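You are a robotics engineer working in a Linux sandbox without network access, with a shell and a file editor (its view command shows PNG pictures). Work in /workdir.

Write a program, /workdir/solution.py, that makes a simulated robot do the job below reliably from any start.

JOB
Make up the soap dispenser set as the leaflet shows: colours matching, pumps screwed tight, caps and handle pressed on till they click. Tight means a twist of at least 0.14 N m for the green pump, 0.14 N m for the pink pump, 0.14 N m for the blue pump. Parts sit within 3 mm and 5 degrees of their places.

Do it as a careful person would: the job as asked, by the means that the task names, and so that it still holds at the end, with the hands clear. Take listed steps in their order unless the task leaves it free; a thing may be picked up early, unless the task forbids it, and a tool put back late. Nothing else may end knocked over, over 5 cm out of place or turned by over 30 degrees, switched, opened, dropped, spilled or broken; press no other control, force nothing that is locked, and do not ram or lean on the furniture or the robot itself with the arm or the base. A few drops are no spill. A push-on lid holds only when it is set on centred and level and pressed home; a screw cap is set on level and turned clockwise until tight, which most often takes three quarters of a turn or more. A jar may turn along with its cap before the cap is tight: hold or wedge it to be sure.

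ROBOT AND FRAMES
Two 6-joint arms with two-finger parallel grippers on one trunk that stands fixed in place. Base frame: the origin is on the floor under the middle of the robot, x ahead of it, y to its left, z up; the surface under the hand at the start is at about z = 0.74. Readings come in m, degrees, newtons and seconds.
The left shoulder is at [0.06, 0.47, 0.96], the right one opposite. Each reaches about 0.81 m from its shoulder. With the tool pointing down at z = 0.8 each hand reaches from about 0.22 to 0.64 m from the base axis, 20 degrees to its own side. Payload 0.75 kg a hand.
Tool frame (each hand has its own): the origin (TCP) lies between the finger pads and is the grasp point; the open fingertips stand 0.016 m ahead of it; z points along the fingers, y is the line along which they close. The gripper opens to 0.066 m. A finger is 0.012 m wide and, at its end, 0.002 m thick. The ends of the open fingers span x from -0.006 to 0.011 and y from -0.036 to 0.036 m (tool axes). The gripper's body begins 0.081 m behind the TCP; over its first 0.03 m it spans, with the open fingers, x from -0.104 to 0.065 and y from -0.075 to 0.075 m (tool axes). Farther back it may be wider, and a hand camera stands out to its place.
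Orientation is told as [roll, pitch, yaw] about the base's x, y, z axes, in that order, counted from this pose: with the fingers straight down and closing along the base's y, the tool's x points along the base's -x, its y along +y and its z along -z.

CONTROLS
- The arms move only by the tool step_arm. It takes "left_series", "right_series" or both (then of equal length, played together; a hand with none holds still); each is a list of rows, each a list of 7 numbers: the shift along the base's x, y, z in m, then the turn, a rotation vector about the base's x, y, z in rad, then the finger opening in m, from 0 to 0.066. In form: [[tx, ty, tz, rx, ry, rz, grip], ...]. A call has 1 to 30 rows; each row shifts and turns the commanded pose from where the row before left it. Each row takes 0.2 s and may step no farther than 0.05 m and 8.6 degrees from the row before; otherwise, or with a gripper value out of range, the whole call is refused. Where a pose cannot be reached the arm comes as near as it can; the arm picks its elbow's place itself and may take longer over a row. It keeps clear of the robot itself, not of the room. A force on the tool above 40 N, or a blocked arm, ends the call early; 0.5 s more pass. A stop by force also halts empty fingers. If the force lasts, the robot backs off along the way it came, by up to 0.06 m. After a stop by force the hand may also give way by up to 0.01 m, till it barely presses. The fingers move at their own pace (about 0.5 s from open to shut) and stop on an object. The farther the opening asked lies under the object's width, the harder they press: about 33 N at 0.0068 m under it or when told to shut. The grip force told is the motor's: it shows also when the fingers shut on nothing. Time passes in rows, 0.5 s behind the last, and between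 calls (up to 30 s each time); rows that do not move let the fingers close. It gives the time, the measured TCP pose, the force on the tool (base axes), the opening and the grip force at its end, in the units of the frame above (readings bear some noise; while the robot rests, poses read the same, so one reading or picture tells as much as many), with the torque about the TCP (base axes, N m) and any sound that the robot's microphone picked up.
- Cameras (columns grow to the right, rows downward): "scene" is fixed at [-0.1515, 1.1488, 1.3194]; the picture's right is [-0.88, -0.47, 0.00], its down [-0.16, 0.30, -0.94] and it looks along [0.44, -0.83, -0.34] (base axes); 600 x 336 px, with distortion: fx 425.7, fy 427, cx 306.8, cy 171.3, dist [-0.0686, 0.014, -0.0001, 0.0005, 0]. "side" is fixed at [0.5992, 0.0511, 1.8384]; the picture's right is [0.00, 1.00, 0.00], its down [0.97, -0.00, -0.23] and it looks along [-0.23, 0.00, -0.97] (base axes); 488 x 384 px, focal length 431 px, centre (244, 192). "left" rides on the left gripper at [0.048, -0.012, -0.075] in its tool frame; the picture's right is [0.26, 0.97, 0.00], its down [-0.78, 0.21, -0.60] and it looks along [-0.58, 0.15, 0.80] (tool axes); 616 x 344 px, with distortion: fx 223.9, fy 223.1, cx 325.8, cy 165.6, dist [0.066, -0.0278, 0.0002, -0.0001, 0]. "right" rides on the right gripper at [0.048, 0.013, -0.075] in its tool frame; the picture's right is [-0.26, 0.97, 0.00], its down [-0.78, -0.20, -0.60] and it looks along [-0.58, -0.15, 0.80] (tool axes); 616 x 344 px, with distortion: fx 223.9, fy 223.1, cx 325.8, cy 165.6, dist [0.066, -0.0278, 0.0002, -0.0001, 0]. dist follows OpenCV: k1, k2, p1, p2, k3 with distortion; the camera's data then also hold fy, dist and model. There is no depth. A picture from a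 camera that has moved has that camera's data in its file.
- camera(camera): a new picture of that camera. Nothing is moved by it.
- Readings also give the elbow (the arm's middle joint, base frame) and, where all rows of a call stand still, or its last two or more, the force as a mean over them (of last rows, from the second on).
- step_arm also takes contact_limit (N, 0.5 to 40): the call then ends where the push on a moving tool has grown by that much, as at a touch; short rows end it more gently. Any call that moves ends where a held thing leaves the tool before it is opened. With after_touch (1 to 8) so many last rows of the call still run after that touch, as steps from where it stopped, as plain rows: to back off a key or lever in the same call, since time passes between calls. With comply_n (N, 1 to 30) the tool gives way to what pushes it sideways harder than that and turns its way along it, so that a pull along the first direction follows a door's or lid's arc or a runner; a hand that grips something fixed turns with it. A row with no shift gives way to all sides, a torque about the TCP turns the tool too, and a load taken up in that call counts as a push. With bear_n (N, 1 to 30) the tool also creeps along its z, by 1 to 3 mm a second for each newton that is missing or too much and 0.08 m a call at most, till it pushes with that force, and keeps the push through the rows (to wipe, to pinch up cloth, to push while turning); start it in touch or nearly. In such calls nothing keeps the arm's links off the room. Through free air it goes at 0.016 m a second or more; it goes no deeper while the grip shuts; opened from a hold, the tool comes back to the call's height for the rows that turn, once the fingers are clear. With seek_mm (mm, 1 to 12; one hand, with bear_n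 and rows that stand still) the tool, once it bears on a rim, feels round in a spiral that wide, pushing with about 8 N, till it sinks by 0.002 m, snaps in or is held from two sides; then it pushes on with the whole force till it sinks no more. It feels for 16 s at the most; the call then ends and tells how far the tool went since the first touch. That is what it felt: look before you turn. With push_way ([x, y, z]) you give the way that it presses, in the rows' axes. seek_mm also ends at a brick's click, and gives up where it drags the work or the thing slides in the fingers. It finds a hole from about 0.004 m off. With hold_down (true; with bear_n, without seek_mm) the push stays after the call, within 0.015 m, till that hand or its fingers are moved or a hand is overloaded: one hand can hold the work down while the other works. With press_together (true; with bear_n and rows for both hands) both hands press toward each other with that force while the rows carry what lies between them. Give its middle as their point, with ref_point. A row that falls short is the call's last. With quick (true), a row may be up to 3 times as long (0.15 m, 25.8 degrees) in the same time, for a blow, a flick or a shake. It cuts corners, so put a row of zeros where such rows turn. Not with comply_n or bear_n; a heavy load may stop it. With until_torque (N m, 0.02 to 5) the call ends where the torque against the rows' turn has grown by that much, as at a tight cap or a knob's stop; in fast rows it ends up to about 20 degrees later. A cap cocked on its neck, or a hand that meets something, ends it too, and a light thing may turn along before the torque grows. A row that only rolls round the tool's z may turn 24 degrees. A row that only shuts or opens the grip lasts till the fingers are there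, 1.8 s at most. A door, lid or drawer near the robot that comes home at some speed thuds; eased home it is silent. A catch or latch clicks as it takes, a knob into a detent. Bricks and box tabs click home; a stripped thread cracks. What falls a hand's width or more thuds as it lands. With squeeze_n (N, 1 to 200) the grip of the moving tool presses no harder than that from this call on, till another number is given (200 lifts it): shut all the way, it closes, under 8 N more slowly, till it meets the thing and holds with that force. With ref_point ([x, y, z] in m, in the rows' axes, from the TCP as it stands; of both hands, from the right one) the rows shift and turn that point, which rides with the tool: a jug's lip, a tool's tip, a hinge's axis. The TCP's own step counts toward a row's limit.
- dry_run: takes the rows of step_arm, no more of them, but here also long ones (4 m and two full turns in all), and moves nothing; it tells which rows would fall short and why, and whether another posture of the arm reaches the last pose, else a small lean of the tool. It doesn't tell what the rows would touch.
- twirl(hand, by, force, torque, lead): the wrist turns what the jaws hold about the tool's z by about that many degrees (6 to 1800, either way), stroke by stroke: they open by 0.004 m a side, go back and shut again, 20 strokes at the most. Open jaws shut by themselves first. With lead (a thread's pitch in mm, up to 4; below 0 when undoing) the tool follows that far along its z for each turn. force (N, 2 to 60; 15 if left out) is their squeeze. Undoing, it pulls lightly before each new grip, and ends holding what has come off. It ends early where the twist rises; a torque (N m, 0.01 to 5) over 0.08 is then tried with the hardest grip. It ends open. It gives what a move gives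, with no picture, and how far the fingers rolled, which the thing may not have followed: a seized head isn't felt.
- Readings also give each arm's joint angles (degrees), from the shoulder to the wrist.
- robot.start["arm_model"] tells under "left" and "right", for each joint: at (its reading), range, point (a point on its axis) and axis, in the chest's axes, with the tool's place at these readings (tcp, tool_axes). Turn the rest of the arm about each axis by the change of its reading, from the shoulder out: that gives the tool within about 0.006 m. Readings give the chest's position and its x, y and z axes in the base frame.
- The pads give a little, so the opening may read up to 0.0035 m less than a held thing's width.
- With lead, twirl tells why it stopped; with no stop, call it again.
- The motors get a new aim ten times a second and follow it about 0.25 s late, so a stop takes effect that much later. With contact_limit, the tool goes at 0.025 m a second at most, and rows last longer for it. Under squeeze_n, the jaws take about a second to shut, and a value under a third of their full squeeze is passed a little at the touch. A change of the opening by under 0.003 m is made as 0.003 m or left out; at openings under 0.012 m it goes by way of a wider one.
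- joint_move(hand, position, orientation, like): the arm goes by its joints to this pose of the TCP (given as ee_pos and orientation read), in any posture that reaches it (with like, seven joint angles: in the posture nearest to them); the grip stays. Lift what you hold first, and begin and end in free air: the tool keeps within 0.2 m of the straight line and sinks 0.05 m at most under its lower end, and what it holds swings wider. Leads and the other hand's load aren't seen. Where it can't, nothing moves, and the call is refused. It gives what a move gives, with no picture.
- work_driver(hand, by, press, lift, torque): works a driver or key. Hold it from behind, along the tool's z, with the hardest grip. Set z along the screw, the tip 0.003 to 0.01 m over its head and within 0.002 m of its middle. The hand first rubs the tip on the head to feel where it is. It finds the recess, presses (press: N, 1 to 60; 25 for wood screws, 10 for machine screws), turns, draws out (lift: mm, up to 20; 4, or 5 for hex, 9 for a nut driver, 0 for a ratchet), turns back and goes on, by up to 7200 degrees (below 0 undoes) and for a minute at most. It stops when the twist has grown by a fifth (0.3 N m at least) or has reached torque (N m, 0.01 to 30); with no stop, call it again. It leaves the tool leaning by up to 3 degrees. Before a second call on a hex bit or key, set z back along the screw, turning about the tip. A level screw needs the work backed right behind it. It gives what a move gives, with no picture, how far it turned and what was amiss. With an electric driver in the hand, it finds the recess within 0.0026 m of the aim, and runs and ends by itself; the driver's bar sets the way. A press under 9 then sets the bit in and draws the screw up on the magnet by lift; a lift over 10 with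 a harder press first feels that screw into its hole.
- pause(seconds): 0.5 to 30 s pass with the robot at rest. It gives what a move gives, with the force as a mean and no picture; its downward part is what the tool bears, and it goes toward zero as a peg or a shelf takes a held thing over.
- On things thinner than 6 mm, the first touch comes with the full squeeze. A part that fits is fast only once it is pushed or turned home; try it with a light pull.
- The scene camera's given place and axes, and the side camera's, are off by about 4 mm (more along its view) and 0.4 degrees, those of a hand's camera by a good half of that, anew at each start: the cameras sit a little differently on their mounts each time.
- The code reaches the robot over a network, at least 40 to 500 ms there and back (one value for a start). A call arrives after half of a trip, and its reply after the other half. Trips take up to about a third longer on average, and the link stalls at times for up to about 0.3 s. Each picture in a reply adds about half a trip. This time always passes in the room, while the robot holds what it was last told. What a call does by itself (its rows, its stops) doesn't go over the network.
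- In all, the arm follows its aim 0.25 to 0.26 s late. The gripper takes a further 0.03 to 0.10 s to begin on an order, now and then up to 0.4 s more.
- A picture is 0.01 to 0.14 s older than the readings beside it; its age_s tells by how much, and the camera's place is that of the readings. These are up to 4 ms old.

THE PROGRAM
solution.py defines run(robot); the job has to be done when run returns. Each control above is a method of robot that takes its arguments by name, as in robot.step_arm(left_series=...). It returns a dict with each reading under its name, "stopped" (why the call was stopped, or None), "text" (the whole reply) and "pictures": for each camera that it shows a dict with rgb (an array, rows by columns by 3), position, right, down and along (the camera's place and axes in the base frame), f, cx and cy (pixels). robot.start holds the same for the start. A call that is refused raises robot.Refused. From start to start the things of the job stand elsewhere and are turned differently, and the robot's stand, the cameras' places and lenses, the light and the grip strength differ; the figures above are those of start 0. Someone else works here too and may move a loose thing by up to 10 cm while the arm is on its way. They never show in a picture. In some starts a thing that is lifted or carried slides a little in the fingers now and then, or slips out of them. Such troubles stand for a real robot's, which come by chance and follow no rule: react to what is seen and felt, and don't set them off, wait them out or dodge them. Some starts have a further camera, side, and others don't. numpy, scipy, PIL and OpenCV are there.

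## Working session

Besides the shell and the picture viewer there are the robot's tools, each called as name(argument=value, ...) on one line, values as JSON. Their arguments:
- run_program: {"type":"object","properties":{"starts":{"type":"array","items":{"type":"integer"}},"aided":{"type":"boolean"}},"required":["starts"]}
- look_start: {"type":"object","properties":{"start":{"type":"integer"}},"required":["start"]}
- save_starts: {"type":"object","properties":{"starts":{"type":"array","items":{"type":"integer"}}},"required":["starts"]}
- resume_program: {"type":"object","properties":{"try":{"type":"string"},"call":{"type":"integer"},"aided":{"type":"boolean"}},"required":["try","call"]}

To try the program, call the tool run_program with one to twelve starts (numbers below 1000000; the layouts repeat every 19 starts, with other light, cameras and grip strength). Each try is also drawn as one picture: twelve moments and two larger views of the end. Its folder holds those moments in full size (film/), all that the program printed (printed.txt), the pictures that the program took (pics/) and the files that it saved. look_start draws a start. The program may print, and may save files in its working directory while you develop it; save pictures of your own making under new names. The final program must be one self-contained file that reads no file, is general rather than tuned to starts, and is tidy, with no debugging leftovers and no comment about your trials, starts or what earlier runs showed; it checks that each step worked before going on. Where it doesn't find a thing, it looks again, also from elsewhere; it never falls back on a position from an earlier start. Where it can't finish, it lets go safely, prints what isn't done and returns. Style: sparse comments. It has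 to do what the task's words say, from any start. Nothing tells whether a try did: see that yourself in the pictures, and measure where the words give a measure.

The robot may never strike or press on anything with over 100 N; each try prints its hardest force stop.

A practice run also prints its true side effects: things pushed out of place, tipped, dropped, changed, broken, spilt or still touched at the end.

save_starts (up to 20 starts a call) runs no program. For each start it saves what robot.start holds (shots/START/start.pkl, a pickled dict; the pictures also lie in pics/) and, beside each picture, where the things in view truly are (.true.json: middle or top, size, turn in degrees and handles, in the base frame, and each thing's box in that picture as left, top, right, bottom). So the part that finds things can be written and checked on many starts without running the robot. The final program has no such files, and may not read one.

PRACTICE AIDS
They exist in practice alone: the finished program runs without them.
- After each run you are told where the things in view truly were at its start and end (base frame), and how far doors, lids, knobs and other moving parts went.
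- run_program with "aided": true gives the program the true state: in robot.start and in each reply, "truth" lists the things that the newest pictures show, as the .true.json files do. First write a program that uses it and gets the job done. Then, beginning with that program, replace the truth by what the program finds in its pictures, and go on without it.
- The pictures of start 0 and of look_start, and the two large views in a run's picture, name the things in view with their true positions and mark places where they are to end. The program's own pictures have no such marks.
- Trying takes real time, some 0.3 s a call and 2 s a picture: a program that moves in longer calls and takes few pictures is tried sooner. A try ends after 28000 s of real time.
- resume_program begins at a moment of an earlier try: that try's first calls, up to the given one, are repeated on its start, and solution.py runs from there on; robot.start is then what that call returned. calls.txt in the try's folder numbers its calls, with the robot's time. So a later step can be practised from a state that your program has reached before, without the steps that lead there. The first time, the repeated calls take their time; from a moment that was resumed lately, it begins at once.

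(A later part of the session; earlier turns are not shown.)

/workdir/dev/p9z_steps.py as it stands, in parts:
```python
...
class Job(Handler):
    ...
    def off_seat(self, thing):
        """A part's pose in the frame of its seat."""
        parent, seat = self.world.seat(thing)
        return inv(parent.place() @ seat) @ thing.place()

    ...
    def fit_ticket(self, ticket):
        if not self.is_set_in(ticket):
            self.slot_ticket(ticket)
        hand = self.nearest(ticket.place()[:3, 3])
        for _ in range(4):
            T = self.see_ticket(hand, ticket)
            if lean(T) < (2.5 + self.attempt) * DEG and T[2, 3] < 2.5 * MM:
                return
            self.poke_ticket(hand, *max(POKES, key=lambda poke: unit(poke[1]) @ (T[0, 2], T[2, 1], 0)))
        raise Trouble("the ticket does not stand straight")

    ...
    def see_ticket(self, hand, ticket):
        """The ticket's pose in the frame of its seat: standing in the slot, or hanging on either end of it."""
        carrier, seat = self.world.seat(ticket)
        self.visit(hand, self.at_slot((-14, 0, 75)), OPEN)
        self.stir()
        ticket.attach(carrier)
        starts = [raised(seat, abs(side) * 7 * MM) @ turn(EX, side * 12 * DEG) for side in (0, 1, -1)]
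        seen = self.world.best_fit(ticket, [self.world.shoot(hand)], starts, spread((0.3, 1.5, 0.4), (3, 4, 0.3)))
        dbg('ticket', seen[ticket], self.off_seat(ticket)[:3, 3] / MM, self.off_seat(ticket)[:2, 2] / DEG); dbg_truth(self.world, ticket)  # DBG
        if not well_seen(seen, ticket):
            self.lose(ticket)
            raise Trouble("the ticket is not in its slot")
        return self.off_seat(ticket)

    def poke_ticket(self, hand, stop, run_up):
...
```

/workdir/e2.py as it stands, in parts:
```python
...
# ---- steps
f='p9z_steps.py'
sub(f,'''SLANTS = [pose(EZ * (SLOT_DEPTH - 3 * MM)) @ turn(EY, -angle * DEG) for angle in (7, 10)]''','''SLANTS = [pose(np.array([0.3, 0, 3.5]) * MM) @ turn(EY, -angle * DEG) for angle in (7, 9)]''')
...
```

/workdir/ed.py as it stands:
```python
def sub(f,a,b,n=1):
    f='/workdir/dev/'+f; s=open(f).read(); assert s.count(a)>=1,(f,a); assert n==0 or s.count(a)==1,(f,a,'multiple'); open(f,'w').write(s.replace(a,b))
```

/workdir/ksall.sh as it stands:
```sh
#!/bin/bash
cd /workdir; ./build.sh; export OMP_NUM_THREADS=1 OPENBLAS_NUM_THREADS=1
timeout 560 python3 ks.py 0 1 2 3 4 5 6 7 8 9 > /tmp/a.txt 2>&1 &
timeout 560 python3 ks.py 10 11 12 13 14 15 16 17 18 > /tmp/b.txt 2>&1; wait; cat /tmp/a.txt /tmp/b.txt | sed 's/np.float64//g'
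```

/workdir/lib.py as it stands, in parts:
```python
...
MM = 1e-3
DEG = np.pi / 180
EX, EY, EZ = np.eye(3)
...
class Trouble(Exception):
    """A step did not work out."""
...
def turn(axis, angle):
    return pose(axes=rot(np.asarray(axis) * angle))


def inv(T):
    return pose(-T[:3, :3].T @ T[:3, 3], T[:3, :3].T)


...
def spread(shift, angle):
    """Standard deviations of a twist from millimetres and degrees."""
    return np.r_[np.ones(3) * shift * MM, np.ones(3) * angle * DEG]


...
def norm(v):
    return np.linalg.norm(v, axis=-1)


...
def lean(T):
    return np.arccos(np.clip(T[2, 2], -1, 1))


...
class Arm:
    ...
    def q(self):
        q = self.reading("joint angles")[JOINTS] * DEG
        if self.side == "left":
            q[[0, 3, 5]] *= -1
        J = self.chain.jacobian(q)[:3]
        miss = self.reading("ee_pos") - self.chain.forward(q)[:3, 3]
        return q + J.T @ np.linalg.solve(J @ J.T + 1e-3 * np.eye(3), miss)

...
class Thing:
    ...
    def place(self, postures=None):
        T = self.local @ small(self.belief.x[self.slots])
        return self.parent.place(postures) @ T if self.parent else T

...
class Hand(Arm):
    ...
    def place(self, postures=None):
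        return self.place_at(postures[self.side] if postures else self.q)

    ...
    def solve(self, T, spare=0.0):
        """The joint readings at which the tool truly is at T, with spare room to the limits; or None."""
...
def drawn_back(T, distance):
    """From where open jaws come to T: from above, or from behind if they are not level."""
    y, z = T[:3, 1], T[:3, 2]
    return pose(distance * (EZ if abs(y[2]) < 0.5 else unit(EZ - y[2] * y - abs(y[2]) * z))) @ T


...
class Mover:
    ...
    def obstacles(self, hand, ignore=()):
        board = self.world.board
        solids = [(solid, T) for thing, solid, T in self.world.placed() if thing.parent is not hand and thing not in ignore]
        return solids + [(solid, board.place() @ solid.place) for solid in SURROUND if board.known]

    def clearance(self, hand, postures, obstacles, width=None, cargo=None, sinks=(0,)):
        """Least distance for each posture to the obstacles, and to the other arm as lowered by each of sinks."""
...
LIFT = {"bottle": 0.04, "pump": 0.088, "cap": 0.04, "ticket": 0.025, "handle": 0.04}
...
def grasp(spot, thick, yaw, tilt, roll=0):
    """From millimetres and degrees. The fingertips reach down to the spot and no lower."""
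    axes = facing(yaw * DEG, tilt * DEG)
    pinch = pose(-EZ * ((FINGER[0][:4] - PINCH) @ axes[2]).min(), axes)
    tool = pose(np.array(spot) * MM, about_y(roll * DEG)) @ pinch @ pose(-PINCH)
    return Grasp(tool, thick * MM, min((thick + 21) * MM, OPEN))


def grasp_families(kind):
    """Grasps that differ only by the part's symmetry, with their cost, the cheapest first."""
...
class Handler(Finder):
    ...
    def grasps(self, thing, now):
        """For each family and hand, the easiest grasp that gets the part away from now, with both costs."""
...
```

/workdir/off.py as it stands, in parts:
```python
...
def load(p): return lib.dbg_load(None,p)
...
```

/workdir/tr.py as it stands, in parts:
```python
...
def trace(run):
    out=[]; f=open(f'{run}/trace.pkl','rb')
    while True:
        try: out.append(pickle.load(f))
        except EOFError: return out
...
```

```bash
cd /workdir && python3 - <<'E'
from ed import sub
sub('p9z_steps.py','''            raise Trouble("the ticket is not in its slot")
        return self.off_seat(ticket)
''','''            raise Trouble("the ticket is not in its slot")
        return self.off_seat(ticket) @ turn(EY, DEG)  # its top edge shows a little nearer than it is
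''')
sub('p9z_steps.py','lean(T) < (2.5 + self.attempt) * DEG','lean(T) < (2.2 + self.attempt) * DEG')
E
./build.sh; ./ksall.sh
```

```text
0 [0.36 0.08] b:3l0 b:3l0 b:5l0 p:66r38 p:48r22 p:33r12 c:51r38 c:29r22 c:37r5 t:27l15 h:6l0 | calls 379 rows 3316 pics 55 cpu 58 
1 [ 0.36 -0.07] b:29l22 b:27l22 b:44l30 p:28r12 p:15r0 p:15r0 c:10r5 c:1r0 c:3r0 t:26r15 h:41l24 | calls 377 rows 3332 pics 55 cpu 55 
2 [ 0.31 -0.02] b:4l0 b:9l5 b:24l12 p:30r12 p:15r0 p:15r0 c:13r5 c:6r5 c:1r0 t:25l15 h:18l8 | calls 380 rows 3609 pics 55 cpu 92 
3 [ 0.31 -0.07] b:40l12 b:21l12 b:36l30 p:17r0 p:15r0 p:16r0 c:3r0 c:1r0 c:4r0 t:26r15 h:33l24 | calls 377 rows 3405 pics 55 cpu 74 
4 [0.31 0.08] b:33l22 b:3l0 b:3l0 p:60r30 p:42r22 p:27r5 c:62r30 c:27r22 c:9r5 t:26l15 h:5l0 | calls 379 rows 3372 pics 55 cpu 52 
5 [ 0.31 -0.12] b:3r0 b:41l30 b:56l38 p:14r0 p:15r0 p:15r0 c:28r22 c:1r0 c:0r0 t:26r15 h:45l32 | calls 377 rows 3518 pics 55 cpu 112 
6 [ 0.41 -0.12] b:31l22 b:51l45x4 b:79l52 p:24r5 p:15r0 p:15r0 c:15r5 c:3r0 c:3r0 t:29r15 h:146l90 | calls 397 rows 3562 pics 59 cpu 53 {('pink bottle', ('board', 'handle', 'l', 'line', 'set_down')): (0.1), ('pink bottle', ('board', 'handle', 'l', 'relax', 'release')): (0.1)}
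10 [ 0.31 -0.02] b:3l0 b:8l5 b:23l12 p:31r12 p:16r0 p:15r0 c:13r12 c:1r0 c:0r0 t:25l15 h:18l8 | calls 379 rows 3446 pics 55 cpu 109 
11 [ 0.31 -0.02] b:3l0 b:8l5 b:23l12 p:32r12 p:17r0 p:15r0 c:16r5 c:1r0 c:9r0 t:25r15 h:18l8 | calls 378 rows 3384 pics 55 cpu 90 
12 [ 0.41 -0.02] b:8l5 b:22l12 b:36l22 p:47r22 p:33r12 p:20r0 c:27r22 c:14r12 c:33r5 t:84r30 h:38l24 | calls 378 rows 3450 pics 55 cpu 72 
13 [0.31 0.08] b:5l0 b:3l0 b:10l0 p:58r30 p:41r22 p:26r5 c:46r30 c:29r12 c:8r5 t:26l15 h:5l0 | calls 379 rows 3373 pics 55 cpu 47 
14 [0.36 0.03] b:4l0 b:4l0 b:24l5 p:50r30 p:36r12 p:22r5 c:35r30 c:20r12 c:4r0 t:26l15 h:12l0 | calls 379 rows 3478 pics 55 cpu 77 
15 [ 0.31 -0.07] b:8l0 b:42l22 b:38l30 p:17r0 p:15r0 p:16r0 c:1r0 c:1r0 c:1r0 t:26r15 h:34l24 | calls 378 rows 3531 pics 55 cpu 97 
```

run_program(starts=[57,59,60,61,62,64,46,68,71,73,75,74], aided=true)

```text
start 57: the program ran to its end; ended at 1226 s after 528 calls; force stops 0; side effects: none; picture: runs/030_start57/film.png
truly, at the start (base frame, m): green bottle middle [0.32, 0.263, 0.802], turned -115.0 degrees; pink bottle middle [0.45, 0.435, 0.802], turned 109.0 degrees; blue bottle middle [0.443, 0.292, 0.802], turned 110.0 degrees; price ticket middle [0.51, 0.1, 0.77], turned -90.0 degrees; green pump middle [0.47, -0.12, 0.823], turned -90.0 degrees; green cap middle [0.533, -0.325, 0.767], turned -88.0 degrees; pink pump middle [0.47, -0.195, 0.823], turned -90.0 degrees; pink cap middle [0.365, -0.062, 0.767], turned 178.0 degrees; blue pump middle [0.47, -0.27, 0.823], turned -90.0 degrees; blue cap middle [0.535, -0.109, 0.767], turned 144.0 degrees; carrying handle middle [0.505, 0.35, 0.843], turned -90.0 degrees; bottle carrier middle [0.354, 0.08, 0.766], turned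 -90.0 degrees; pump board middle [0.435, 0.08, 0.788], turned -90.0 degrees
truly, at the end (base frame, m): green bottle middle [0.362, 0.134, 0.808], turned -89.0 degrees; pink bottle middle [0.361, 0.077, 0.808], turned -93.0 degrees; blue bottle middle [0.36, 0.017, 0.808], turned -94.0 degrees; price ticket middle [0.323, 0.076, 0.776], turned -91.0 degrees; green pump middle [0.362, 0.134, 0.834], turned -16.0 degrees; green cap middle [0.362, 0.134, 0.884], turned -112.0 degrees; pink pump middle [0.361, 0.077, 0.834], turned 128.0 degrees; pink cap middle [0.361, 0.077, 0.884], turned -179.0 degrees; blue pump middle [0.36, 0.017, 0.834], turned 142.0 degrees; blue cap middle [0.36, 0.017, 0.884], turned -152.0 degrees; carrying handle middle [0.361, 0.076, 0.85], turned -91.0 degrees
The set is made up.

start 59: the program ran to its end; ended at 1289 s after 585 calls; force stops 0; side effects: none; picture: runs/030_start59/film.png
truly, at the start (base frame, m): green bottle middle [0.346, 0.172, 0.802], turned 30.0 degrees; pink bottle middle [0.539, 0.214, 0.802], turned -51.0 degrees; blue bottle middle [0.439, 0.083, 0.802], turned -61.0 degrees; price ticket middle [0.46, 0.0, 0.77], turned -90.0 degrees; green pump middle [0.42, -0.22, 0.823], turned -90.0 degrees; green cap middle [0.31, -0.363, 0.767], turned 85.0 degrees; pink pump middle [0.42, -0.295, 0.823], turned -90.0 degrees; pink cap middle [0.513, -0.121, 0.767], turned -81.0 degrees; blue pump middle [0.42, -0.37, 0.823], turned -90.0 degrees; blue cap middle [0.499, -0.252, 0.767], turned -84.0 degrees; carrying handle middle [0.455, 0.25, 0.843], turned -90.0 degrees; bottle carrier middle [0.304, -0.02, 0.766], turned -90.0 degrees; pump board middle [0.385, -0.02, 0.788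], turned -90.0 degrees
truly, at the end (base frame, m): green bottle middle [0.311, 0.036, 0.808], turned -91.0 degrees; pink bottle middle [0.309, -0.021, 0.808], turned -90.0 degrees; blue bottle middle [0.307, -0.08, 0.808], turned -90.0 degrees; price ticket middle [0.27, -0.021, 0.776], turned -92.0 degrees; green pump middle [0.311, 0.036, 0.834], turned -167.0 degrees; green cap middle [0.311, 0.036, 0.884], turned 130.0 degrees; pink pump middle [0.309, -0.021, 0.834], turned -68.0 degrees; pink cap middle [0.309, -0.021, 0.884], turned -15.0 degrees; blue pump middle [0.307, -0.08, 0.834], turned -74.0 degrees; blue cap middle [0.307, -0.08, 0.884], turned -43.0 degrees; carrying handle middle [0.308, -0.022, 0.85], turned -92.0 degrees; orange lead middle [0.49, 0.624, 0.743]
The set is made up.

start 60: the program ran to its end; ended at 1225 s after 543 calls; force stops 0; side effects: none; picture: runs/030_start60/film.png
truly, at the start (base frame, m): green bottle middle [0.483, 0.055, 0.802], turned -175.0 degrees; pink bottle middle [0.398, 0.294, 0.802], turned -130.0 degrees; blue bottle middle [0.389, 0.137, 0.802], turned 116.0 degrees; price ticket middle [0.46, -0.05, 0.77], turned -90.0 degrees; green pump middle [0.42, -0.27, 0.823], turned -90.0 degrees; green cap middle [0.463, -0.49, 0.767], turned 163.0 degrees; pink pump middle [0.42, -0.345, 0.823], turned -90.0 degrees; pink cap middle [0.438, -0.155, 0.767], turned 74.0 degrees; blue pump middle [0.42, -0.42, 0.823], turned -90.0 degrees; blue cap middle [0.387, -0.494, 0.767], turned 10.0 degrees; carrying handle middle [0.455, 0.2, 0.843], turned -90.0 degrees; bottle carrier middle [0.304, -0.07, 0.766], turned -90.0 degrees; pump board middle [0.385, -0.07, 0.788], turned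 -90.0 degrees
truly, at the end (base frame, m): green bottle middle [0.31, -0.012, 0.808], turned -93.0 degrees; pink bottle middle [0.309, -0.071, 0.808], turned -93.0 degrees; blue bottle middle [0.308, -0.129, 0.808], turned -90.0 degrees; price ticket middle [0.271, -0.069, 0.776], turned -91.0 degrees; green pump middle [0.31, -0.012, 0.834], turned 68.0 degrees; green cap middle [0.31, -0.012, 0.884], turned -92.0 degrees; pink pump middle [0.309, -0.071, 0.834], turned 27.0 degrees; pink cap middle [0.31, -0.071, 0.884], turned 67.0 degrees; blue pump middle [0.308, -0.129, 0.834], turned 138.0 degrees; blue cap middle [0.308, -0.129, 0.884], turned 11.0 degrees; carrying handle middle [0.309, -0.07, 0.85], turned -91.0 degrees; orange lead middle [0.49, 0.574, 0.743]
The set is made up.

start 61: the program ran to its end; ended at 1297 s after 577 calls; force stops 0; side effects: none; picture: runs/030_start61/film.png
truly, at the start (base frame, m): green bottle middle [0.543, 0.056, 0.802], turned -46.0 degrees; pink bottle middle [0.487, 0.184, 0.802], turned 79.0 degrees; blue bottle middle [0.311, 0.254, 0.802], turned -118.0 degrees; price ticket middle [0.46, 0.1, 0.77], turned -90.0 degrees; green pump middle [0.42, -0.12, 0.823], turned -90.0 degrees; green cap middle [0.486, -0.086, 0.767], turned 30.0 degrees; pink pump middle [0.42, -0.195, 0.823], turned -90.0 degrees; pink cap middle [0.34, -0.196, 0.767], turned -12.0 degrees; blue pump middle [0.42, -0.27, 0.823], turned -90.0 degrees; blue cap middle [0.317, -0.34, 0.767], turned -146.0 degrees; carrying handle middle [0.455, 0.35, 0.843], turned -90.0 degrees; bottle carrier middle [0.304, 0.08, 0.766], turned -90.0 degrees; pump board middle [0.385, 0.08, 0.788], turned -90.0 degrees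; leaflet middle [0.712, 0.115, 0.873], turned -86.0 degrees
truly, at the end (base frame, m): green bottle middle [0.313, 0.135, 0.808], turned -89.0 degrees; pink bottle middle [0.312, 0.077, 0.808], turned -92.0 degrees; blue bottle middle [0.311, 0.02, 0.808], turned -92.0 degrees; price ticket middle [0.274, 0.078, 0.776], turned -92.0 degrees; green pump middle [0.313, 0.135, 0.834], turned -139.0 degrees; green cap middle [0.313, 0.135, 0.884], turned -36.0 degrees; pink pump middle [0.312, 0.077, 0.834], turned 147.0 degrees; pink cap middle [0.312, 0.077, 0.884], turned 26.0 degrees; blue pump middle [0.311, 0.02, 0.834], turned -77.0 degrees; blue cap middle [0.311, 0.02, 0.884], turned -108.0 degrees; carrying handle middle [0.312, 0.077, 0.85], turned -91.0 degrees
The set is made up.

start 62: the program ran to its end; ended at 1280 s after 514 calls; force stops 0; side effects: none; picture: runs/030_start62/film.png
truly, at the start (base frame, m): green bottle middle [0.464, -0.209, 0.802], turned 63.0 degrees; pink bottle middle [0.513, 0.188, 0.802], turned -78.0 degrees; blue bottle middle [0.404, 0.185, 0.802], turned -7.0 degrees; price ticket middle [0.46, -0.1, 0.77], turned -90.0 degrees; green pump middle [0.42, -0.32, 0.823], turned -90.0 degrees; green cap middle [0.391, -0.104, 0.767], turned 1.0 degrees; pink pump middle [0.42, -0.395, 0.823], turned -90.0 degrees; pink cap middle [0.296, -0.266, 0.767], turned -174.0 degrees; blue pump middle [0.42, -0.47, 0.823], turned -90.0 degrees; blue cap middle [0.274, -0.529, 0.767], turned -166.0 degrees; carrying handle middle [0.455, 0.15, 0.843], turned -90.0 degrees; bottle carrier middle [0.304, -0.12, 0.766], turned -90.0 degrees; pump board middle [0.385, -0.12, 0.788], turned -90.0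 degrees
truly, at the end (base frame, m): green bottle middle [0.308, -0.063, 0.808], turned -95.0 degrees; pink bottle middle [0.305, -0.122, 0.808], turned -92.0 degrees; blue bottle middle [0.303, -0.179, 0.808], turned -92.0 degrees; price ticket middle [0.268, -0.119, 0.776], turned -92.0 degrees; green pump middle [0.308, -0.063, 0.834], turned 113.0 degrees; green cap middle [0.308, -0.063, 0.884], turned 115.0 degrees; pink pump middle [0.305, -0.122, 0.834], turned 165.0 degrees; pink cap middle [0.305, -0.122, 0.884], turned -171.0 degrees; blue pump middle [0.303, -0.179, 0.834], turned -149.0 degrees; blue cap middle [0.303, -0.179, 0.884], turned -86.0 degrees; carrying handle middle [0.305, -0.121, 0.85], turned -92.0 degrees; orange lead middle [0.49, 0.524, 0.743]
The set is made up.

start 64: the program ran to its end; ended at 1253 s after 577 calls; force stops 0; side effects: none; picture: runs/030_start64/film.png
truly, at the start (base frame, m): green bottle middle [0.484, 0.196, 0.802], turned 53.0 degrees; pink bottle middle [0.636, 0.252, 0.802], turned -129.0 degrees; blue bottle middle [0.451, 0.375, 0.802], turned -35.0 degrees; price ticket middle [0.56, -0.05, 0.77], turned -90.0 degrees; green pump middle [0.52, -0.27, 0.823], turned -90.0 degrees; green cap middle [0.4, -0.472, 0.767], turned 134.0 degrees; pink pump middle [0.52, -0.345, 0.823], turned -90.0 degrees; pink cap middle [0.583, -0.368, 0.767], turned 56.0 degrees; blue pump middle [0.52, -0.42, 0.823], turned -90.0 degrees; blue cap middle [0.55, -0.185, 0.767], turned 171.0 degrees; carrying handle middle [0.555, 0.2, 0.843], turned -90.0 degrees; bottle carrier middle [0.404, -0.07, 0.766], turned -90.0 degrees; pump board middle [0.485, -0.07, 0.788], turned -90.0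 degrees
truly, at the end (base frame, m): green bottle middle [0.41, -0.012, 0.808], turned -90.0 degrees; pink bottle middle [0.409, -0.07, 0.808], turned -92.0 degrees; blue bottle middle [0.406, -0.127, 0.808], turned -91.0 degrees; price ticket middle [0.37, -0.068, 0.776], turned -91.0 degrees; green pump middle [0.41, -0.012, 0.834], turned 175.0 degrees; green cap middle [0.41, -0.012, 0.884], turned -166.0 degrees; pink pump middle [0.409, -0.07, 0.834], turned -38.0 degrees; pink cap middle [0.409, -0.07, 0.884], turned 102.0 degrees; blue pump middle [0.406, -0.127, 0.834], turned 142.0 degrees; blue cap middle [0.406, -0.127, 0.884], turned 158.0 degrees; carrying handle middle [0.408, -0.069, 0.85], turned -91.0 degrees
The set is made up.

start 46: the program ran to its end; ended at 1417 s after 604 calls; force stops 0; side effects: none; picture: runs/030_start46/film.png
truly, at the start (base frame, m): green bottle middle [0.306, 0.549, 0.765], turned -175.0 degrees; pink bottle middle [0.552, 0.141, 0.802], turned 50.0 degrees; blue bottle middle [0.395, 0.184, 0.802], turned -65.0 degrees; price ticket middle [0.51, 0.05, 0.77], turned -90.0 degrees; green pump middle [0.47, -0.17, 0.823], turned -90.0 degrees; green cap middle [0.532, -0.356, 0.767], turned -160.0 degrees; pink pump middle [0.47, -0.245, 0.823], turned -90.0 degrees; pink cap middle [0.363, -0.145, 0.767], turned 33.0 degrees; blue pump middle [0.47, -0.32, 0.823], turned -90.0 degrees; blue cap middle [0.42, -0.413, 0.767], turned -135.0 degrees; carrying handle middle [0.505, 0.3, 0.843], turned -90.0 degrees; bottle carrier middle [0.354, 0.03, 0.766], turned -90.0 degrees; pump board middle [0.435, 0.03, 0.788], turned -90.0 degrees
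truly, at the end (base frame, m): green bottle middle [0.359, 0.09, 0.808], turned -88.0 degrees; pink bottle middle [0.358, 0.032, 0.808], turned -92.0 degrees; blue bottle middle [0.356, -0.025, 0.808], turned -92.0 degrees; price ticket middle [0.319, 0.035, 0.776], turned -92.0 degrees; green pump middle [0.359, 0.09, 0.834], turned 131.0 degrees; green cap middle [0.359, 0.09, 0.884], turned 135.0 degrees; pink pump middle [0.358, 0.032, 0.834], turned -157.0 degrees; pink cap middle [0.358, 0.032, 0.884], turned 49.0 degrees; blue pump middle [0.356, -0.025, 0.834], turned -61.0 degrees; blue cap middle [0.356, -0.025, 0.884], turned -110.0 degrees; carrying handle middle [0.357, 0.033, 0.85], turned -92.0 degrees
The set is made up.

start 68: the program ran to its end; ended at 1221 s after 530 calls; force stops 0; side effects: none; picture: runs/030_start68/film.png
truly, at the start (base frame, m): green bottle middle [0.392, 0.088, 0.802], turned -22.0 degrees; pink bottle middle [0.332, 0.403, 0.802], turned 72.0 degrees; blue bottle middle [0.388, 0.268, 0.802], turned 49.0 degrees; price ticket middle [0.46, 0.0, 0.77], turned -90.0 degrees; green pump middle [0.42, -0.22, 0.823], turned -90.0 degrees; green cap middle [0.403, -0.083, 0.767], turned -157.0 degrees; pink pump middle [0.42, -0.295, 0.823], turned -90.0 degrees; pink cap middle [0.348, -0.464, 0.767], turned -32.0 degrees; blue pump middle [0.42, -0.37, 0.823], turned -90.0 degrees; blue cap middle [0.482, -0.282, 0.767], turned -130.0 degrees; carrying handle middle [0.455, 0.25, 0.843], turned -90.0 degrees; bottle carrier middle [0.304, -0.02, 0.766], turned -90.0 degrees; pump board middle [0.385, -0.02, 0.788], turned -90.0 degrees; leaflet middle [0.701, -0.092, 0.873], turned -93.0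 degrees
truly, at the end (base frame, m): green bottle middle [0.307, 0.038, 0.808], turned -88.0 degrees; pink bottle middle [0.307, -0.02, 0.808], turned -91.0 degrees; blue bottle middle [0.306, -0.078, 0.808], turned -89.0 degrees; price ticket middle [0.269, -0.019, 0.776], turned -90.0 degrees; green pump middle [0.307, 0.038, 0.834], turned -120.0 degrees; green cap middle [0.307, 0.038, 0.884], turned -137.0 degrees; pink pump middle [0.307, -0.02, 0.834], turned -178.0 degrees; pink cap middle [0.307, -0.02, 0.884], turned 24.0 degrees; blue pump middle [0.306, -0.078, 0.834], turned -136.0 degrees; blue cap middle [0.306, -0.078, 0.884], turned -44.0 degrees; carrying handle middle [0.307, -0.019, 0.85], turned -90.0 degrees; orange lead middle [0.49, 0.624, 0.743]
Not seen in place at the end: green bottle.

start 71: the program ran to its end; ended at 1397 s after 568 calls; force stops 0; side effects: none; picture: runs/030_start71/film.png
truly, at the start (base frame, m): green bottle middle [0.312, 0.231, 0.802], turned -34.0 degrees; pink bottle middle [0.338, 0.446, 0.802], turned -81.0 degrees; blue bottle middle [0.565, 0.336, 0.802], turned 53.0 degrees; price ticket middle [0.51, 0.05, 0.77], turned -90.0 degrees; green pump middle [0.47, -0.17, 0.823], turned -90.0 degrees; green cap middle [0.516, -0.043, 0.767], turned -116.0 degrees; pink pump middle [0.47, -0.245, 0.823], turned -90.0 degrees; pink cap middle [0.443, -0.403, 0.767], turned 124.0 degrees; blue pump middle [0.47, -0.32, 0.823], turned -90.0 degrees; blue cap middle [0.549, -0.369, 0.767], turned -92.0 degrees; carrying handle middle [0.505, 0.3, 0.843], turned -90.0 degrees; bottle carrier middle [0.354, 0.03, 0.766], turned -90.0 degrees; pump board middle [0.435, 0.03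, 0.788], turned -90.0 degrees
truly, at the end (base frame, m): green bottle middle [0.361, 0.088, 0.808], turned -91.0 degrees; pink bottle middle [0.362, 0.029, 0.808], turned -93.0 degrees; blue bottle middle [0.361, -0.029, 0.808], turned -90.0 degrees; price ticket middle [0.323, 0.03, 0.776], turned -91.0 degrees; green pump middle [0.361, 0.088, 0.834], turned -178.0 degrees; green cap middle [0.361, 0.088, 0.884], turned -57.0 degrees; pink pump middle [0.362, 0.029, 0.834], turned -15.0 degrees; pink cap middle [0.362, 0.029, 0.884], turned 103.0 degrees; blue pump middle [0.361, -0.029, 0.834], turned 86.0 degrees; blue cap middle [0.361, -0.029, 0.884], turned -69.0 degrees; carrying handle middle [0.361, 0.029, 0.85], turned -91.0 degrees
The set is made up.

start 73: the program ran to its end; ended at 1236 s after 534 calls; force stops 0; side effects: none; picture: runs/030_start73/film.png
truly, at the start (base frame, m): green bottle middle [0.365, 0.125, 0.802], turned 150.0 degrees; pink bottle middle [0.391, 0.289, 0.802], turned 155.0 degrees; blue bottle middle [0.262, 0.321, 0.802], turned 102.0 degrees; price ticket middle [0.46, -0.05, 0.77], turned -90.0 degrees; green pump middle [0.42, -0.27, 0.823], turned -90.0 degrees; green cap middle [0.498, -0.421, 0.767], turned -94.0 degrees; pink pump middle [0.42, -0.345, 0.823], turned -90.0 degrees; pink cap middle [0.474, -0.32, 0.767], turned 86.0 degrees; blue pump middle [0.42, -0.42, 0.823], turned -90.0 degrees; blue cap middle [0.384, -0.165, 0.767], turned -91.0 degrees; carrying handle middle [0.455, 0.2, 0.843], turned -90.0 degrees; bottle carrier middle [0.304, -0.07, 0.766], turned -90.0 degrees; pump board middle [0.385, -0.07, 0.788], turned -90.0 degrees; leaflet middle [0.697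, -0.083, 0.873], turned -90.0 degrees
truly, at the end (base frame, m): green bottle middle [0.309, -0.014, 0.808], turned -92.0 degrees; pink bottle middle [0.309, -0.072, 0.808], turned -90.0 degrees; blue bottle middle [0.308, -0.13, 0.808], turned -88.0 degrees; price ticket middle [0.271, -0.072, 0.776], turned -91.0 degrees; green pump middle [0.309, -0.014, 0.834], turned 73.0 degrees; green cap middle [0.309, -0.014, 0.884], turned -32.0 degrees; pink pump middle [0.309, -0.072, 0.834], turned 84.0 degrees; pink cap middle [0.309, -0.072, 0.884], turned -29.0 degrees; blue pump middle [0.308, -0.13, 0.834], turned 154.0 degrees; blue cap middle [0.308, -0.13, 0.884], turned 130.0 degrees; carrying handle middle [0.309, -0.072, 0.85], turned -91.0 degrees; orange lead middle [0.49, 0.574, 0.743]
The set is made up.

start 75: the program ran to its end; ended at 1091 s after 500 calls; force stops 0; side effects: none; picture: runs/030_start75/film.png
truly, at the start (base frame, m): green bottle middle [0.569, 0.139, 0.802], turned 40.0 degrees; pink bottle middle [0.343, 0.33, 0.802], turned 47.0 degrees; blue bottle middle [0.332, 0.416, 0.802], turned 50.0 degrees; price ticket middle [0.51, 0.05, 0.77], turned -90.0 degrees; green pump middle [0.47, -0.17, 0.823], turned -90.0 degrees; green cap middle [0.416, -0.403, 0.767], turned 37.0 degrees; pink pump middle [0.47, -0.245, 0.823], turned -90.0 degrees; pink cap middle [0.543, -0.097, 0.767], turned 158.0 degrees; blue pump middle [0.47, -0.32, 0.823], turned -90.0 degrees; blue cap middle [0.433, -0.087, 0.767], turned -35.0 degrees; carrying handle middle [0.505, 0.3, 0.843], turned -90.0 degrees; bottle carrier middle [0.354, 0.03, 0.766], turned -90.0 degrees; pump board middle [0.435, 0.03,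 0.788], turned -90.0 degrees
truly, at the end (base frame, m): green bottle middle [0.363, 0.085, 0.808], turned -94.0 degrees; pink bottle middle [0.36, 0.027, 0.808], turned -91.0 degrees; blue bottle middle [0.356, -0.03, 0.808], turned -94.0 degrees; price ticket middle [0.321, 0.03, 0.776], turned -93.0 degrees; green pump middle [0.363, 0.085, 0.834], turned 105.0 degrees; green cap middle [0.363, 0.085, 0.884], turned 75.0 degrees; pink pump middle [0.36, 0.027, 0.834], turned -167.0 degrees; pink cap middle [0.36, 0.027, 0.884], turned -138.0 degrees; blue pump middle [0.356, -0.03, 0.834], turned -144.0 degrees; blue cap middle [0.356, -0.03, 0.884], turned -66.0 degrees; carrying handle middle [0.359, 0.027, 0.85], turned -93.0 degrees
The set is made up.

start 74: the program ran to its end; ended at 1047 s after 413 calls; force stops 0; side effects: none; picture: runs/030_start74/film.png
truly, at the start (base frame, m): green bottle middle [0.486, 0.362, 0.802], turned -86.0 degrees; pink bottle middle [0.494, 0.264, 0.802], turned -97.0 degrees; blue bottle middle [0.41, 0.249, 0.802], turned -6.0 degrees; price ticket middle [0.56, 0.1, 0.77], turned -90.0 degrees; green pump middle [0.52, -0.12, 0.823], turned -90.0 degrees; green cap middle [0.346, -0.326, 0.767], turned 176.0 degrees; pink pump middle [0.52, -0.195, 0.823], turned -90.0 degrees; pink cap middle [0.635, -0.166, 0.767], turned -29.0 degrees; blue pump middle [0.52, -0.27, 0.823], turned -90.0 degrees; blue cap middle [0.442, -0.18, 0.767], turned -114.0 degrees; carrying handle middle [0.555, 0.35, 0.843], turned -90.0 degrees; bottle carrier middle [0.404, 0.08, 0.766], turned -90.0 degrees; pump board middle [0.485, 0.08, 0.788], turned -90.0 degrees
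truly, at the end (base frame, m): green bottle middle [0.408, 0.142, 0.808], turned -91.0 degrees; pink bottle middle [0.41, 0.084, 0.808], turned -89.0 degrees; blue bottle middle [0.409, 0.027, 0.808], turned -90.0 degrees; price ticket middle [0.56, 0.1, 0.77], turned -90.0 degrees; green pump middle [0.408, 0.142, 0.834], turned -20.0 degrees; green cap middle [0.408, 0.142, 0.884], turned 23.0 degrees; pink pump middle [0.41, 0.084, 0.834], turned -8.0 degrees; pink cap middle [0.635, -0.166, 0.767], turned -29.0 degrees; blue pump middle [0.409, 0.027, 0.834], turned -103.0 degrees; blue cap middle [0.442, -0.18, 0.767], turned -114.0 degrees; carrying handle middle [0.555, 0.35, 0.843], turned -90.0 degrees
Stopped: no hand can bring the pink cap to its place. Not done: pink cap, blue cap, ticket, handle.
```

```bash
cd /workdir; cp -r dev dev_030; cat tr.py; cat > ck.py <<'E'
# ck.py runs...: summary of aided runs
import sys,re,pickle,numpy as np
for run in sys.argv[1:]:
    L=open(f'{run}/log.txt').read().split('\n'); tr={}
    f=open(f'{run}/trace.pkl','rb'); fmax=0
    while True:
        try: n,name,a,r=pickle.load(f)
        except EOFError: break
        tr.update({t['name']:t for t in r.get('truth') or []})
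        for s in ('left','right'):
            if s+'_wrist_force' in r: fmax=max(fmax,np.linalg.norm(r[s+'_wrist_force']))
    tilts={k:v.get('tilt') for k,v in tr.items() if v.get('tilt') and k not in('leaflet','orange lead')}
    cy=tr.get('carrying handle',{}).get('yaw',-90)
    print(run[5:],'tilts',tilts,'labels',[round(tr[c+' bottle']['yaw']-cy) for c in('green','pink','blue') if c+' bottle' in tr],'fmax %.0f'%fmax,'clicks',sum('snap' in l or 'click' in l for l in L))
    w=[re.findall(r'wedge (\w)\w+ (\S+?)\.0 (?:\[rel (\d+))?',l)[0] for l in L if l.startswith('wedge')]
    print('    wedge',' '.join(f'{a}{b}/{c}' for a,b,c in w))
    step=''
    for l in L:
        if l.startswith('CHECKPOINT'): step=' '.join(l.split()[1:3])
        if l.startswith(('TROUBLE','MISSING')) or (l.startswith('   !') and 'snap' not in l): print('    ',step,'|',l[:170])
E
python3 ck.py runs/030_*
```

```text
import pickle,numpy as np
def trace(run):
    out=[]; f=open(f'{run}/trace.pkl','rb')
    while True:
        try: out.append(pickle.load(f))
        except EOFError: return out
def pics(run):
    last={}; out=[]
    for n,name,a,r in trace(run):
        last.update(r)
        if name=='camera': out.append((a['camera'],r['pictures'][a['camera']],dict(last),n))
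    return out
030_start46 tilts {'orange plug': 90, 'blue plug': 90} labels [4, 0, 0] fmax 34 clicks 4
    wedge T-13/218 T-1/219 F24/294 F84/294 F144/295 T-27/294 T-25/294 T-10/30 F48/30 T56/30
     blue bottle | TROUBLE 92 the blue bottle does not go in
     pink pump | TROUBLE 264 the pink pump is not tight
030_start57 tilts {'orange plug': 90} labels [2, -2, -3] fmax 34 clicks 4
    wedge T-4/72 F55/73 T64/73 T-7/221 T-3/222 T-6/235 F52/235 T70/236
030_start59 tilts {'orange plug': 90} labels [1, 2, 2] fmax 31 clicks 4
    wedge T-5/284 T-2/285 T-21/25 T-18/22 F24/17 F84/17 F143/16 T-25/17 T-23/17
     blue pump | TROUBLE 331 the blue pump is not tight
     pink cap | MISSING pink cap
     handle 509 | TROUBLE 539 the handle does not go in
030_start60 tilts {'orange plug': 90} labels [-2, -2, 1] fmax 29 clicks 4
    wedge T-12/161 T-9/161 T23/120 F82/120 F142/120 T0/228 T4/228
030_start61 tilts {'orange plug': 90, 'blue plug': 90} labels [2, -1, -1] fmax 33 clicks 4
    wedge F24/310 F84/310 F144/310 T-14/310 T15/310 T1/239 T5/240 F24/15 F84/15 T102/15 F161/15
     pink bottle | MISSING handle
     pink bottle | MISSING handle
     green pump | MISSING handle
     green pump | TROUBLE 171 the green pump is not tight
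030_start62 tilts {'orange plug': 90} labels [-3, 0, 0] fmax 29 clicks 4
    wedge T-2/208 F57/208 F116/208 F164/208 T-12/257 T-7/257 T-11/303 T-10/303
     blue cap | MISSING blue cap
030_start64 tilts {'orange plug': 90, 'blue plug': 90} labels [1, -1, 0] fmax 32 clicks 4
    wedge T-9/265 T-6/265 T-7/54 T29/53 T-2/234 T8/234
     green bottle |    ! 22 ['stopped in row 6 (left hand): the held thing left the tool; the commanded pose is now the measured one']
     green bottle | TROUBLE 22 the green bottle slipped out of the hand
     handle 497 | TROUBLE 526 the handle does not go in
030_start68 tilts {'orange plug': 90} labels [2, -1, 1] fmax 32 clicks 4
    wedge F23/327 F83/327 F143/328 T-30/328 T-6/327 T-15/272 T-11/272 T-16/313 T-13/313
     green pump | TROUBLE 159 the green pump is not tight
030_start71 tilts {'orange plug': 90} labels [0, -2, 1] fmax 31 clicks 4
    wedge T-3/274 T1/274 T-11/78 T-4/79 T-15/176 T-10/176
     pink cap | MISSING pink cap
     pink cap | TROUBLE 435 the pink cap does not go in
     handle 516 |    ! 558 ['stopped in row 3 (left hand): the held thing left the tool; the commanded pose is now the measured one']
030_start73 tilts {'orange plug': 90} labels [-1, 1, 3] fmax 30 clicks 4
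    wedge T-10/166 T-9/165 T-10/174 T5/174 T-2/243 T-1/242
030_start74 tilts {'orange plug': 90} labels [-1, 1, 0] fmax 30 clicks 1
    wedge T-4/71 T2/72 T-10/81 T-7/81 T-12/347 T2/347
     blue bottle |    ! 73 ['stopped in row 6 (left hand): the held thing left the tool; the commanded pose is now the measured one']
     blue bottle | TROUBLE 73 the blue bottle slipped out of the hand
     pink cap | TROUBLE 410 no hand can bring the pink cap to its place
     pink cap | TROUBLE 410 no hand can bring the pink cap to its place
     pink cap | TROUBLE 410 no hand can bring the pink cap to its place
     pink cap | TROUBLE 410 no hand can bring the pink cap to its place
     pink cap | TROUBLE 410 no hand can bring the pink cap to its place
     pink cap | TROUBLE 410 no hand can bring the pink cap to its place
     pink cap | TROUBLE 410 no hand can bring the pink cap to its place
     pink cap | TROUBLE 410 no hand can bring the pink cap to its place
     pink cap | TROUBLE 410 no hand can bring the pink cap to its place
030_start75 tilts {'orange plug': 90} labels [-1, 2, -1] fmax 32 clicks 4
    wedge T-11/199 T0/200 T-3/284 F56/284 T59/284 T7/309 T12/310
     green cap | MISSING green cap
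```

```bash
cd /workdir && cat off.py; ls runs/030_start74/*.pkl; tail -20 runs/030_start74/log.txt | cut -c1-200; grep -n "pink cap" runs/030_start74/log.txt | head -5 | cut -c1-200
```

```text
import os; os.environ['DBGLOG']='/tmp/dbg.txt'
from lib import *
import lib
def load(p): return lib.dbg_load(None,p)
def shots(m,run):
    w=m.world; f=open(f'runs/{run}/trace.pkl','rb')
    while 1:
        try: n,name,args,rep=pickle.load(f)
        except EOFError: return
        w.link.read.update(rep); w.link.calls=n
        if name=='camera':
            h=w.hands[args['camera']=='right']; yield Shot(h,rep['pictures'][h.side],w.hands),{t['name']:t for t in rep.get('truth') or []}
runs/030_start74/ck_100.pkl
runs/030_start74/ck_14.pkl
runs/030_start74/ck_200.pkl
runs/030_start74/ck_294.pkl
runs/030_start74/ck_382.pkl
runs/030_start74/ck_40.pkl
runs/030_start74/ck_410.pkl
runs/030_start74/ck_65.pkl
runs/030_start74/trace.pkl
enter green cap [ 0.92  0.94 -1.21] [1.2 2.3 0. ]
enter green cap [-0.33 -0.65 -4.24] [-2.8 -4.   0.1]
   ! 406 ['heard: snap']
press 9 [412.38 136.39 901.05] [4.  6.3 7.1] 0.0342
fit 410 ['r'] boar:124/139 tick:17/20 hand:96/120 grpu:8/9 grca:72/72
confirm green cap (np.int64(72), np.int64(72)) 2.2
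  truth green cap true [ -2.  62. 135.] tilt 0 yaw 23.0 est-true [-0.1 -0.3  0.4] lean 1.1
  truth carrier true [-7.  4. 17.] tilt 0 yaw -90.0 est-true [-0.4  0.1 -0. ] lean 0.0
CHECKPOINT pink cap 410 time 1026.0 19:15:56
TROUBLE 410 no hand can bring the pink cap to its place
TROUBLE 410 no hand can bring the pink cap to its place
TROUBLE 410 no hand can bring the pink cap to its place
TROUBLE 410 no hand can bring the pink cap to its place
TROUBLE 410 no hand can bring the pink cap to its place
TROUBLE 410 no hand can bring the pink cap to its place
TROUBLE 410 no hand can bring the pink cap to its place
TROUBLE 410 no hand can bring the pink cap to its place
TROUBLE 410 no hand can bring the pink cap to its place
travel left 1 21 [ 300.  500. 1100.] [ 1.23  0.23  2.08  0.31 -0.07 -0.37]
travel right 1 34 [ 300. -500. 1100.] [-1.8  -0.82 -4.91  0.05  0.48 -0.19]
24:search pink cap [(0.6, 217.0, -230.0, 18.0, 90), (0.58, 233.0, -265.0, 18.0, 90), (0.56, 208.0, -245.0, 18.0, 90)]
457:CHECKPOINT pink cap 410 time 1026.0 19:15:56
458:TROUBLE 410 no hand can bring the pink cap to its place
459:TROUBLE 410 no hand can bring the pink cap to its place
460:TROUBLE 410 no hand can bring the pink cap to its place
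```

```bash
cd /workdir && cat > t43.py <<'E'
from off import *
job=load('030_start74/ck_410.pkl'); w=job.world; cap=w.caps['pink']
print('board',w.board.place()[:3,3],'cap',(inv(w.board.place())@cap.place())[:3,3]/MM,lean(cap.place())/DEG)
for h in w.hands: print(h.side,w.belief.x[h.joint_slots]/DEG,w.belief.x[h.base_slots]/spread(1,1), h.chain.low/DEG,h.chain.high/DEG,h.chain.crook/DEG,h.chain.upper,h.chain.fore,h.chain.hand,h.chain.shoulder)
gs=list(job.grasps(cap,cap.place()))
for g in gs: print(g[0],round(g[1]),g[2].side,180-lean(g[3].tool)/DEG)
h=w.hands[1]; around=job.obstacles(h,[cap]); now=cap.place()
for fam in grasp_families('cap'):
    row=[]
    for grip in fam.grasps:
        T=now@grip.tool; S=drawn_back(T,LIFT['cap'])
        qs=[h.solve(T+s*(S-T),2.5*DEG) for s in (1,1/3,0)]
        if any(q is None for q in qs):
            qs=[h.solve(T+s*(S-T)) for s in (1,1/3,0)]
            row.append('   .' if any(q is None for q in qs) else '%3d*'%(job.clearance(h,qs,around,grip.wide,sinks=()).min()/MM)); continue
        row.append('%4d'%(job.clearance(h,qs,around,grip.wide,sinks=()).min()/MM))
    print('%4d'%(180-lean(fam.grasps[0].tool)/DEG),''.join(row))
E
python3 t43.py
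```

```text
board [0.42 0.08 0.75] cap [ 224.89 -246.47    0.15] 0.016364267862808854
left [ 1.02  0.31 -0.1  -2.17 -0.59 -3.03] [ 1.25  0.05 -0.05 -0.18 -0.27 -0.  ] [-175. -104.    2. -175. -105. -175.] [175.  70. 178. 175. 126. 175.] 11.222270997625442 0.3058989900182085 0.3000127237222875 0.19974668959205305 [0.06 0.47 0.96]
right [ 0.76  0.02 -0.43 -1.52 -2.68  0.74] [-1.85 -0.16 -0.17 -0.05  0.2   0.  ] [-175. -104.    2. -175. -105. -175.] [175.  70. 178. 175. 126. 175.] 11.228035300586345 0.30588531573279026 0.3000361046502637 0.19975912996351178 [ 0.06 -0.47  0.96]
   0    .   .   .   .   .   .   .   .   .   .   .   .   .   .   .   .   .   .   .   .   .   .   .   .
   5    .   .   .   .   .   .   .   .   .   .   .   .   .   .   .   .   .   .   .   .   .   .   .   .
  11    .   .   .   .   .   .   .   .   .   .   .   .   .   .   .   .   .   .   .   .   .   .   .   .
  21   -9 -10  -8  -1  3*   .   .   .   .   .   .   .   .   .   .   .   .   .   .   .   .   .   .   .
  30  -22 -22 -22 -12  -3 -3*   .   .   .   .   .   .   .   .   .   .   .   .   .   .   .   .   . -22
  15    .   .   .   .   .   .   .   .   .   .   .   .   .   .   .   .   .   .   .   .   .   .   .   .
  38  -21 -21 -21 -18  -3  -3   .   .   .   .   .   .   .   .   .   .   .   .   .   .   .   .   . -21
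  45  -18 -18 -18 -18 -12  -7   .   .   .   .   .   .   .   .   .   .   .   .   .   .   .   .   . -18
  52  -21 -22   . -22 -22 -11   .   .   .   .   .   .   .   .   .   .   .   .   .   .   .   .   . -22
  28    .   .   .   .   .   .   .   .   .   .   . -21 -21 -21   . -21 -14   .   .   .   .   .   .   .
  59  -38 -38-38* -38 -22 -14   .   .   .   .   .   .   .   .   .   .   .   .   .   .   .   .   . -38
  75  -38 -38   . -48 -38   .   .   .   .   .   .   .   .   .   .   .   .   .   .   .   .   .   . -38
  45    .   .   .   .   .   .   .   .   .   .   . -27 -27 -27-27* -27 -22  -9   .   .   .   .   .   .
  89 -48* -38   . -40   .   .   .   .   .   .   .   .   .   .   .   .   .   .   .   .   .   .   .   .
 105    .   .   .   .   .   .   .   .   .   .   .   .   .   .   .   .   .   .   .   .   .   .   .   .
 120    .   .   .   .   .   .   .   .   .   .   .   .   .   .   .   .   .   .   .   .   .   .   .   .
 135    .   .   .   .   .   .   .   .   .   .   .   .   .   .   .   .   .   .   .   .   .   .   .   .
 150    .   .   .   .   .   .   .   .   .   .   .   .   .   .   .   .   .   .   .   .   .   .   .   .
 135    .   .   .   .   .   .   .   .   .   .   .   .   .   .   .   .   .   .   .   .   .   .   .   .
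```

```bash
cd /workdir && cat > t44.py <<'E'
from off import *
job=load('030_start74/ck_410.pkl'); w=job.world; cap=w.caps['pink']
h=w.hands[1]; around=job.obstacles(h,[cap]); now=cap.place(); itself=[(s,now@s.place) for s in cap.solids]
yaws=np.arange(0,85,5)
for height in (12,22):
  print('h',height,''.join('%7d'%y for y in yaws))
  for tilt in range(12,44,3):
    row=[]
    for yaw in yaws:
        grip=grasp((0,0,height),35.6,yaw,tilt)
        T=now@grip.tool; S=drawn_back(T,LIFT['cap'])
        qs=[h.solve(T+s*(S-T)) for s in (1,1/3,0)]
        row.append('      .' if any(q is None for q in qs) else '%4d/%2d'%(job.clearance(h,qs,around,grip.wide,sinks=()).min()/MM,(min(q[2] for q in qs)-h.chain.crook)/DEG))
    print('%4d'%tilt,''.join(row))
h=w.hands[0]
print('left',[ (tilt,yaw) for tilt in range(0,90,5) for yaw in range(-180,180,10) if h.solve(now@grasp((0,0,12),35.6,yaw,tilt).tool) is not None])
E
python3 t44.py
```

```text
h 12       0      5     10     15     20     25     30     35     40     45     50     55     60     65     70     75     80
  12       .      .      .      .      .      .      .      .      .      .      .      .      .      .      .      .      .
  15       .      .      .      .      .      .      .      .      .      .      .      .      .      .      .      .      .
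  18       .      .  -3/14  -3/16  -3/18  -2/18  -1/18   0/18   1/16   4/14      .      .      .      .      .      .      .
  21   -8/20  -8/23  -8/25  -8/27  -8/28  -7/28  -6/28  -5/28  -3/27   0/25   3/23   3/20   3/15      .      .      .      .
  24  -13/28 -13/31 -13/33 -13/34 -13/35 -12/36 -12/36 -10/35  -8/34  -4/33   0/31   1/28   1/25   1/20      .      .      .
  27  -17/34 -17/37 -17/39 -17/40 -17/41 -17/41 -17/41 -15/41 -12/40  -9/39  -4/37  -1/34  -1/31  -1/27  -1/22      .      .
  30  -22/40 -22/42 -22/44 -22/45 -22/46 -22/46 -22/46 -20/46 -16/45 -12/44  -7/42  -3/39  -3/36  -3/32  -3/28  -3/21      .
  33  -25/44 -25/46 -25/48 -25/50 -25/51 -25/51 -25/51 -23/50 -19/49 -14/48  -9/46  -6/44  -6/41  -6/37  -6/32  -4/26      .
  36  -20/48 -20/50 -20/52 -20/54 -20/54 -20/55 -20/55 -20/54 -20/53 -16/52 -11/50  -5/48  -5/44  -5/41  -5/36  -5/30  -1/23
  39  -23/51 -23/54 -23/56 -23/57 -23/58 -23/58 -23/58 -23/58 -23/57 -19/55 -13/53  -7/51  -4/48  -3/44  -2/39  -2/34  -1/26
  42  -23/54 -23/56 -23/58 -23/60 -23/61 -23/61 -23/61 -23/61 -23/60 -20/58 -15/56  -9/54  -8/50  -7/47  -5/42  -3/36  -2/29
h 22       0      5     10     15     20     25     30     35     40     45     50     55     60     65     70     75     80
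  12       .      .      .      .      .      .      .      .      .      .      .      .      .      .      .      .      .
  15       .      .      .      .      .      .      .      .      .      .      .      .      .      .      .      .      .
  18       .      .   5/13   5/15   5/17   6/17   7/17   8/17   9/15  11/12      .      .      .      .      .      .      .
  21    1/19   1/22   1/25   1/26   1/27   1/28   2/28   3/27   4/26   6/24   9/22  12/19  13/14      .      .      .      .
  24   -3/28  -3/30  -3/32  -3/34  -3/35  -3/35  -2/35  -1/34   0/34   1/32   4/30   8/27  11/24  11/19      .      .      .
  27   -7/34  -7/36  -7/38  -7/40  -7/41  -7/41  -7/41  -6/41  -5/40  -3/38   0/36   4/34   8/30   8/26   8/21      .      .
  30  -12/39 -12/42 -12/43 -12/45 -12/46 -12/46 -12/46 -11/46 -10/45  -8/43  -4/41   0/39   5/36   6/32   6/27   6/20      .
  33  -16/44 -16/46 -16/48 -16/49 -16/50 -16/51 -16/51 -16/50 -16/49 -13/48  -8/46  -3/43   2/40   3/36   3/32   3/26   3/17
  36  -21/48 -21/50 -21/52 -21/53 -21/54 -21/55 -21/55 -21/54 -21/53 -17/52 -11/50  -5/47   0/44   0/40   0/36   0/30   0/22
  39  -25/51 -25/54 -25/56 -25/57 -25/58 -25/58 -25/58 -25/58 -23/57 -19/55 -13/53  -7/51  -3/48  -3/44  -3/39  -3/34  -1/26
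  42  -20/54 -20/57 -20/59 -20/60 -20/61 -20/62 -20/62 -20/61 -20/60 -19/58 -15/56  -8/54  -7/51  -7/47  -7/42  -6/36  -2/29
left []
```

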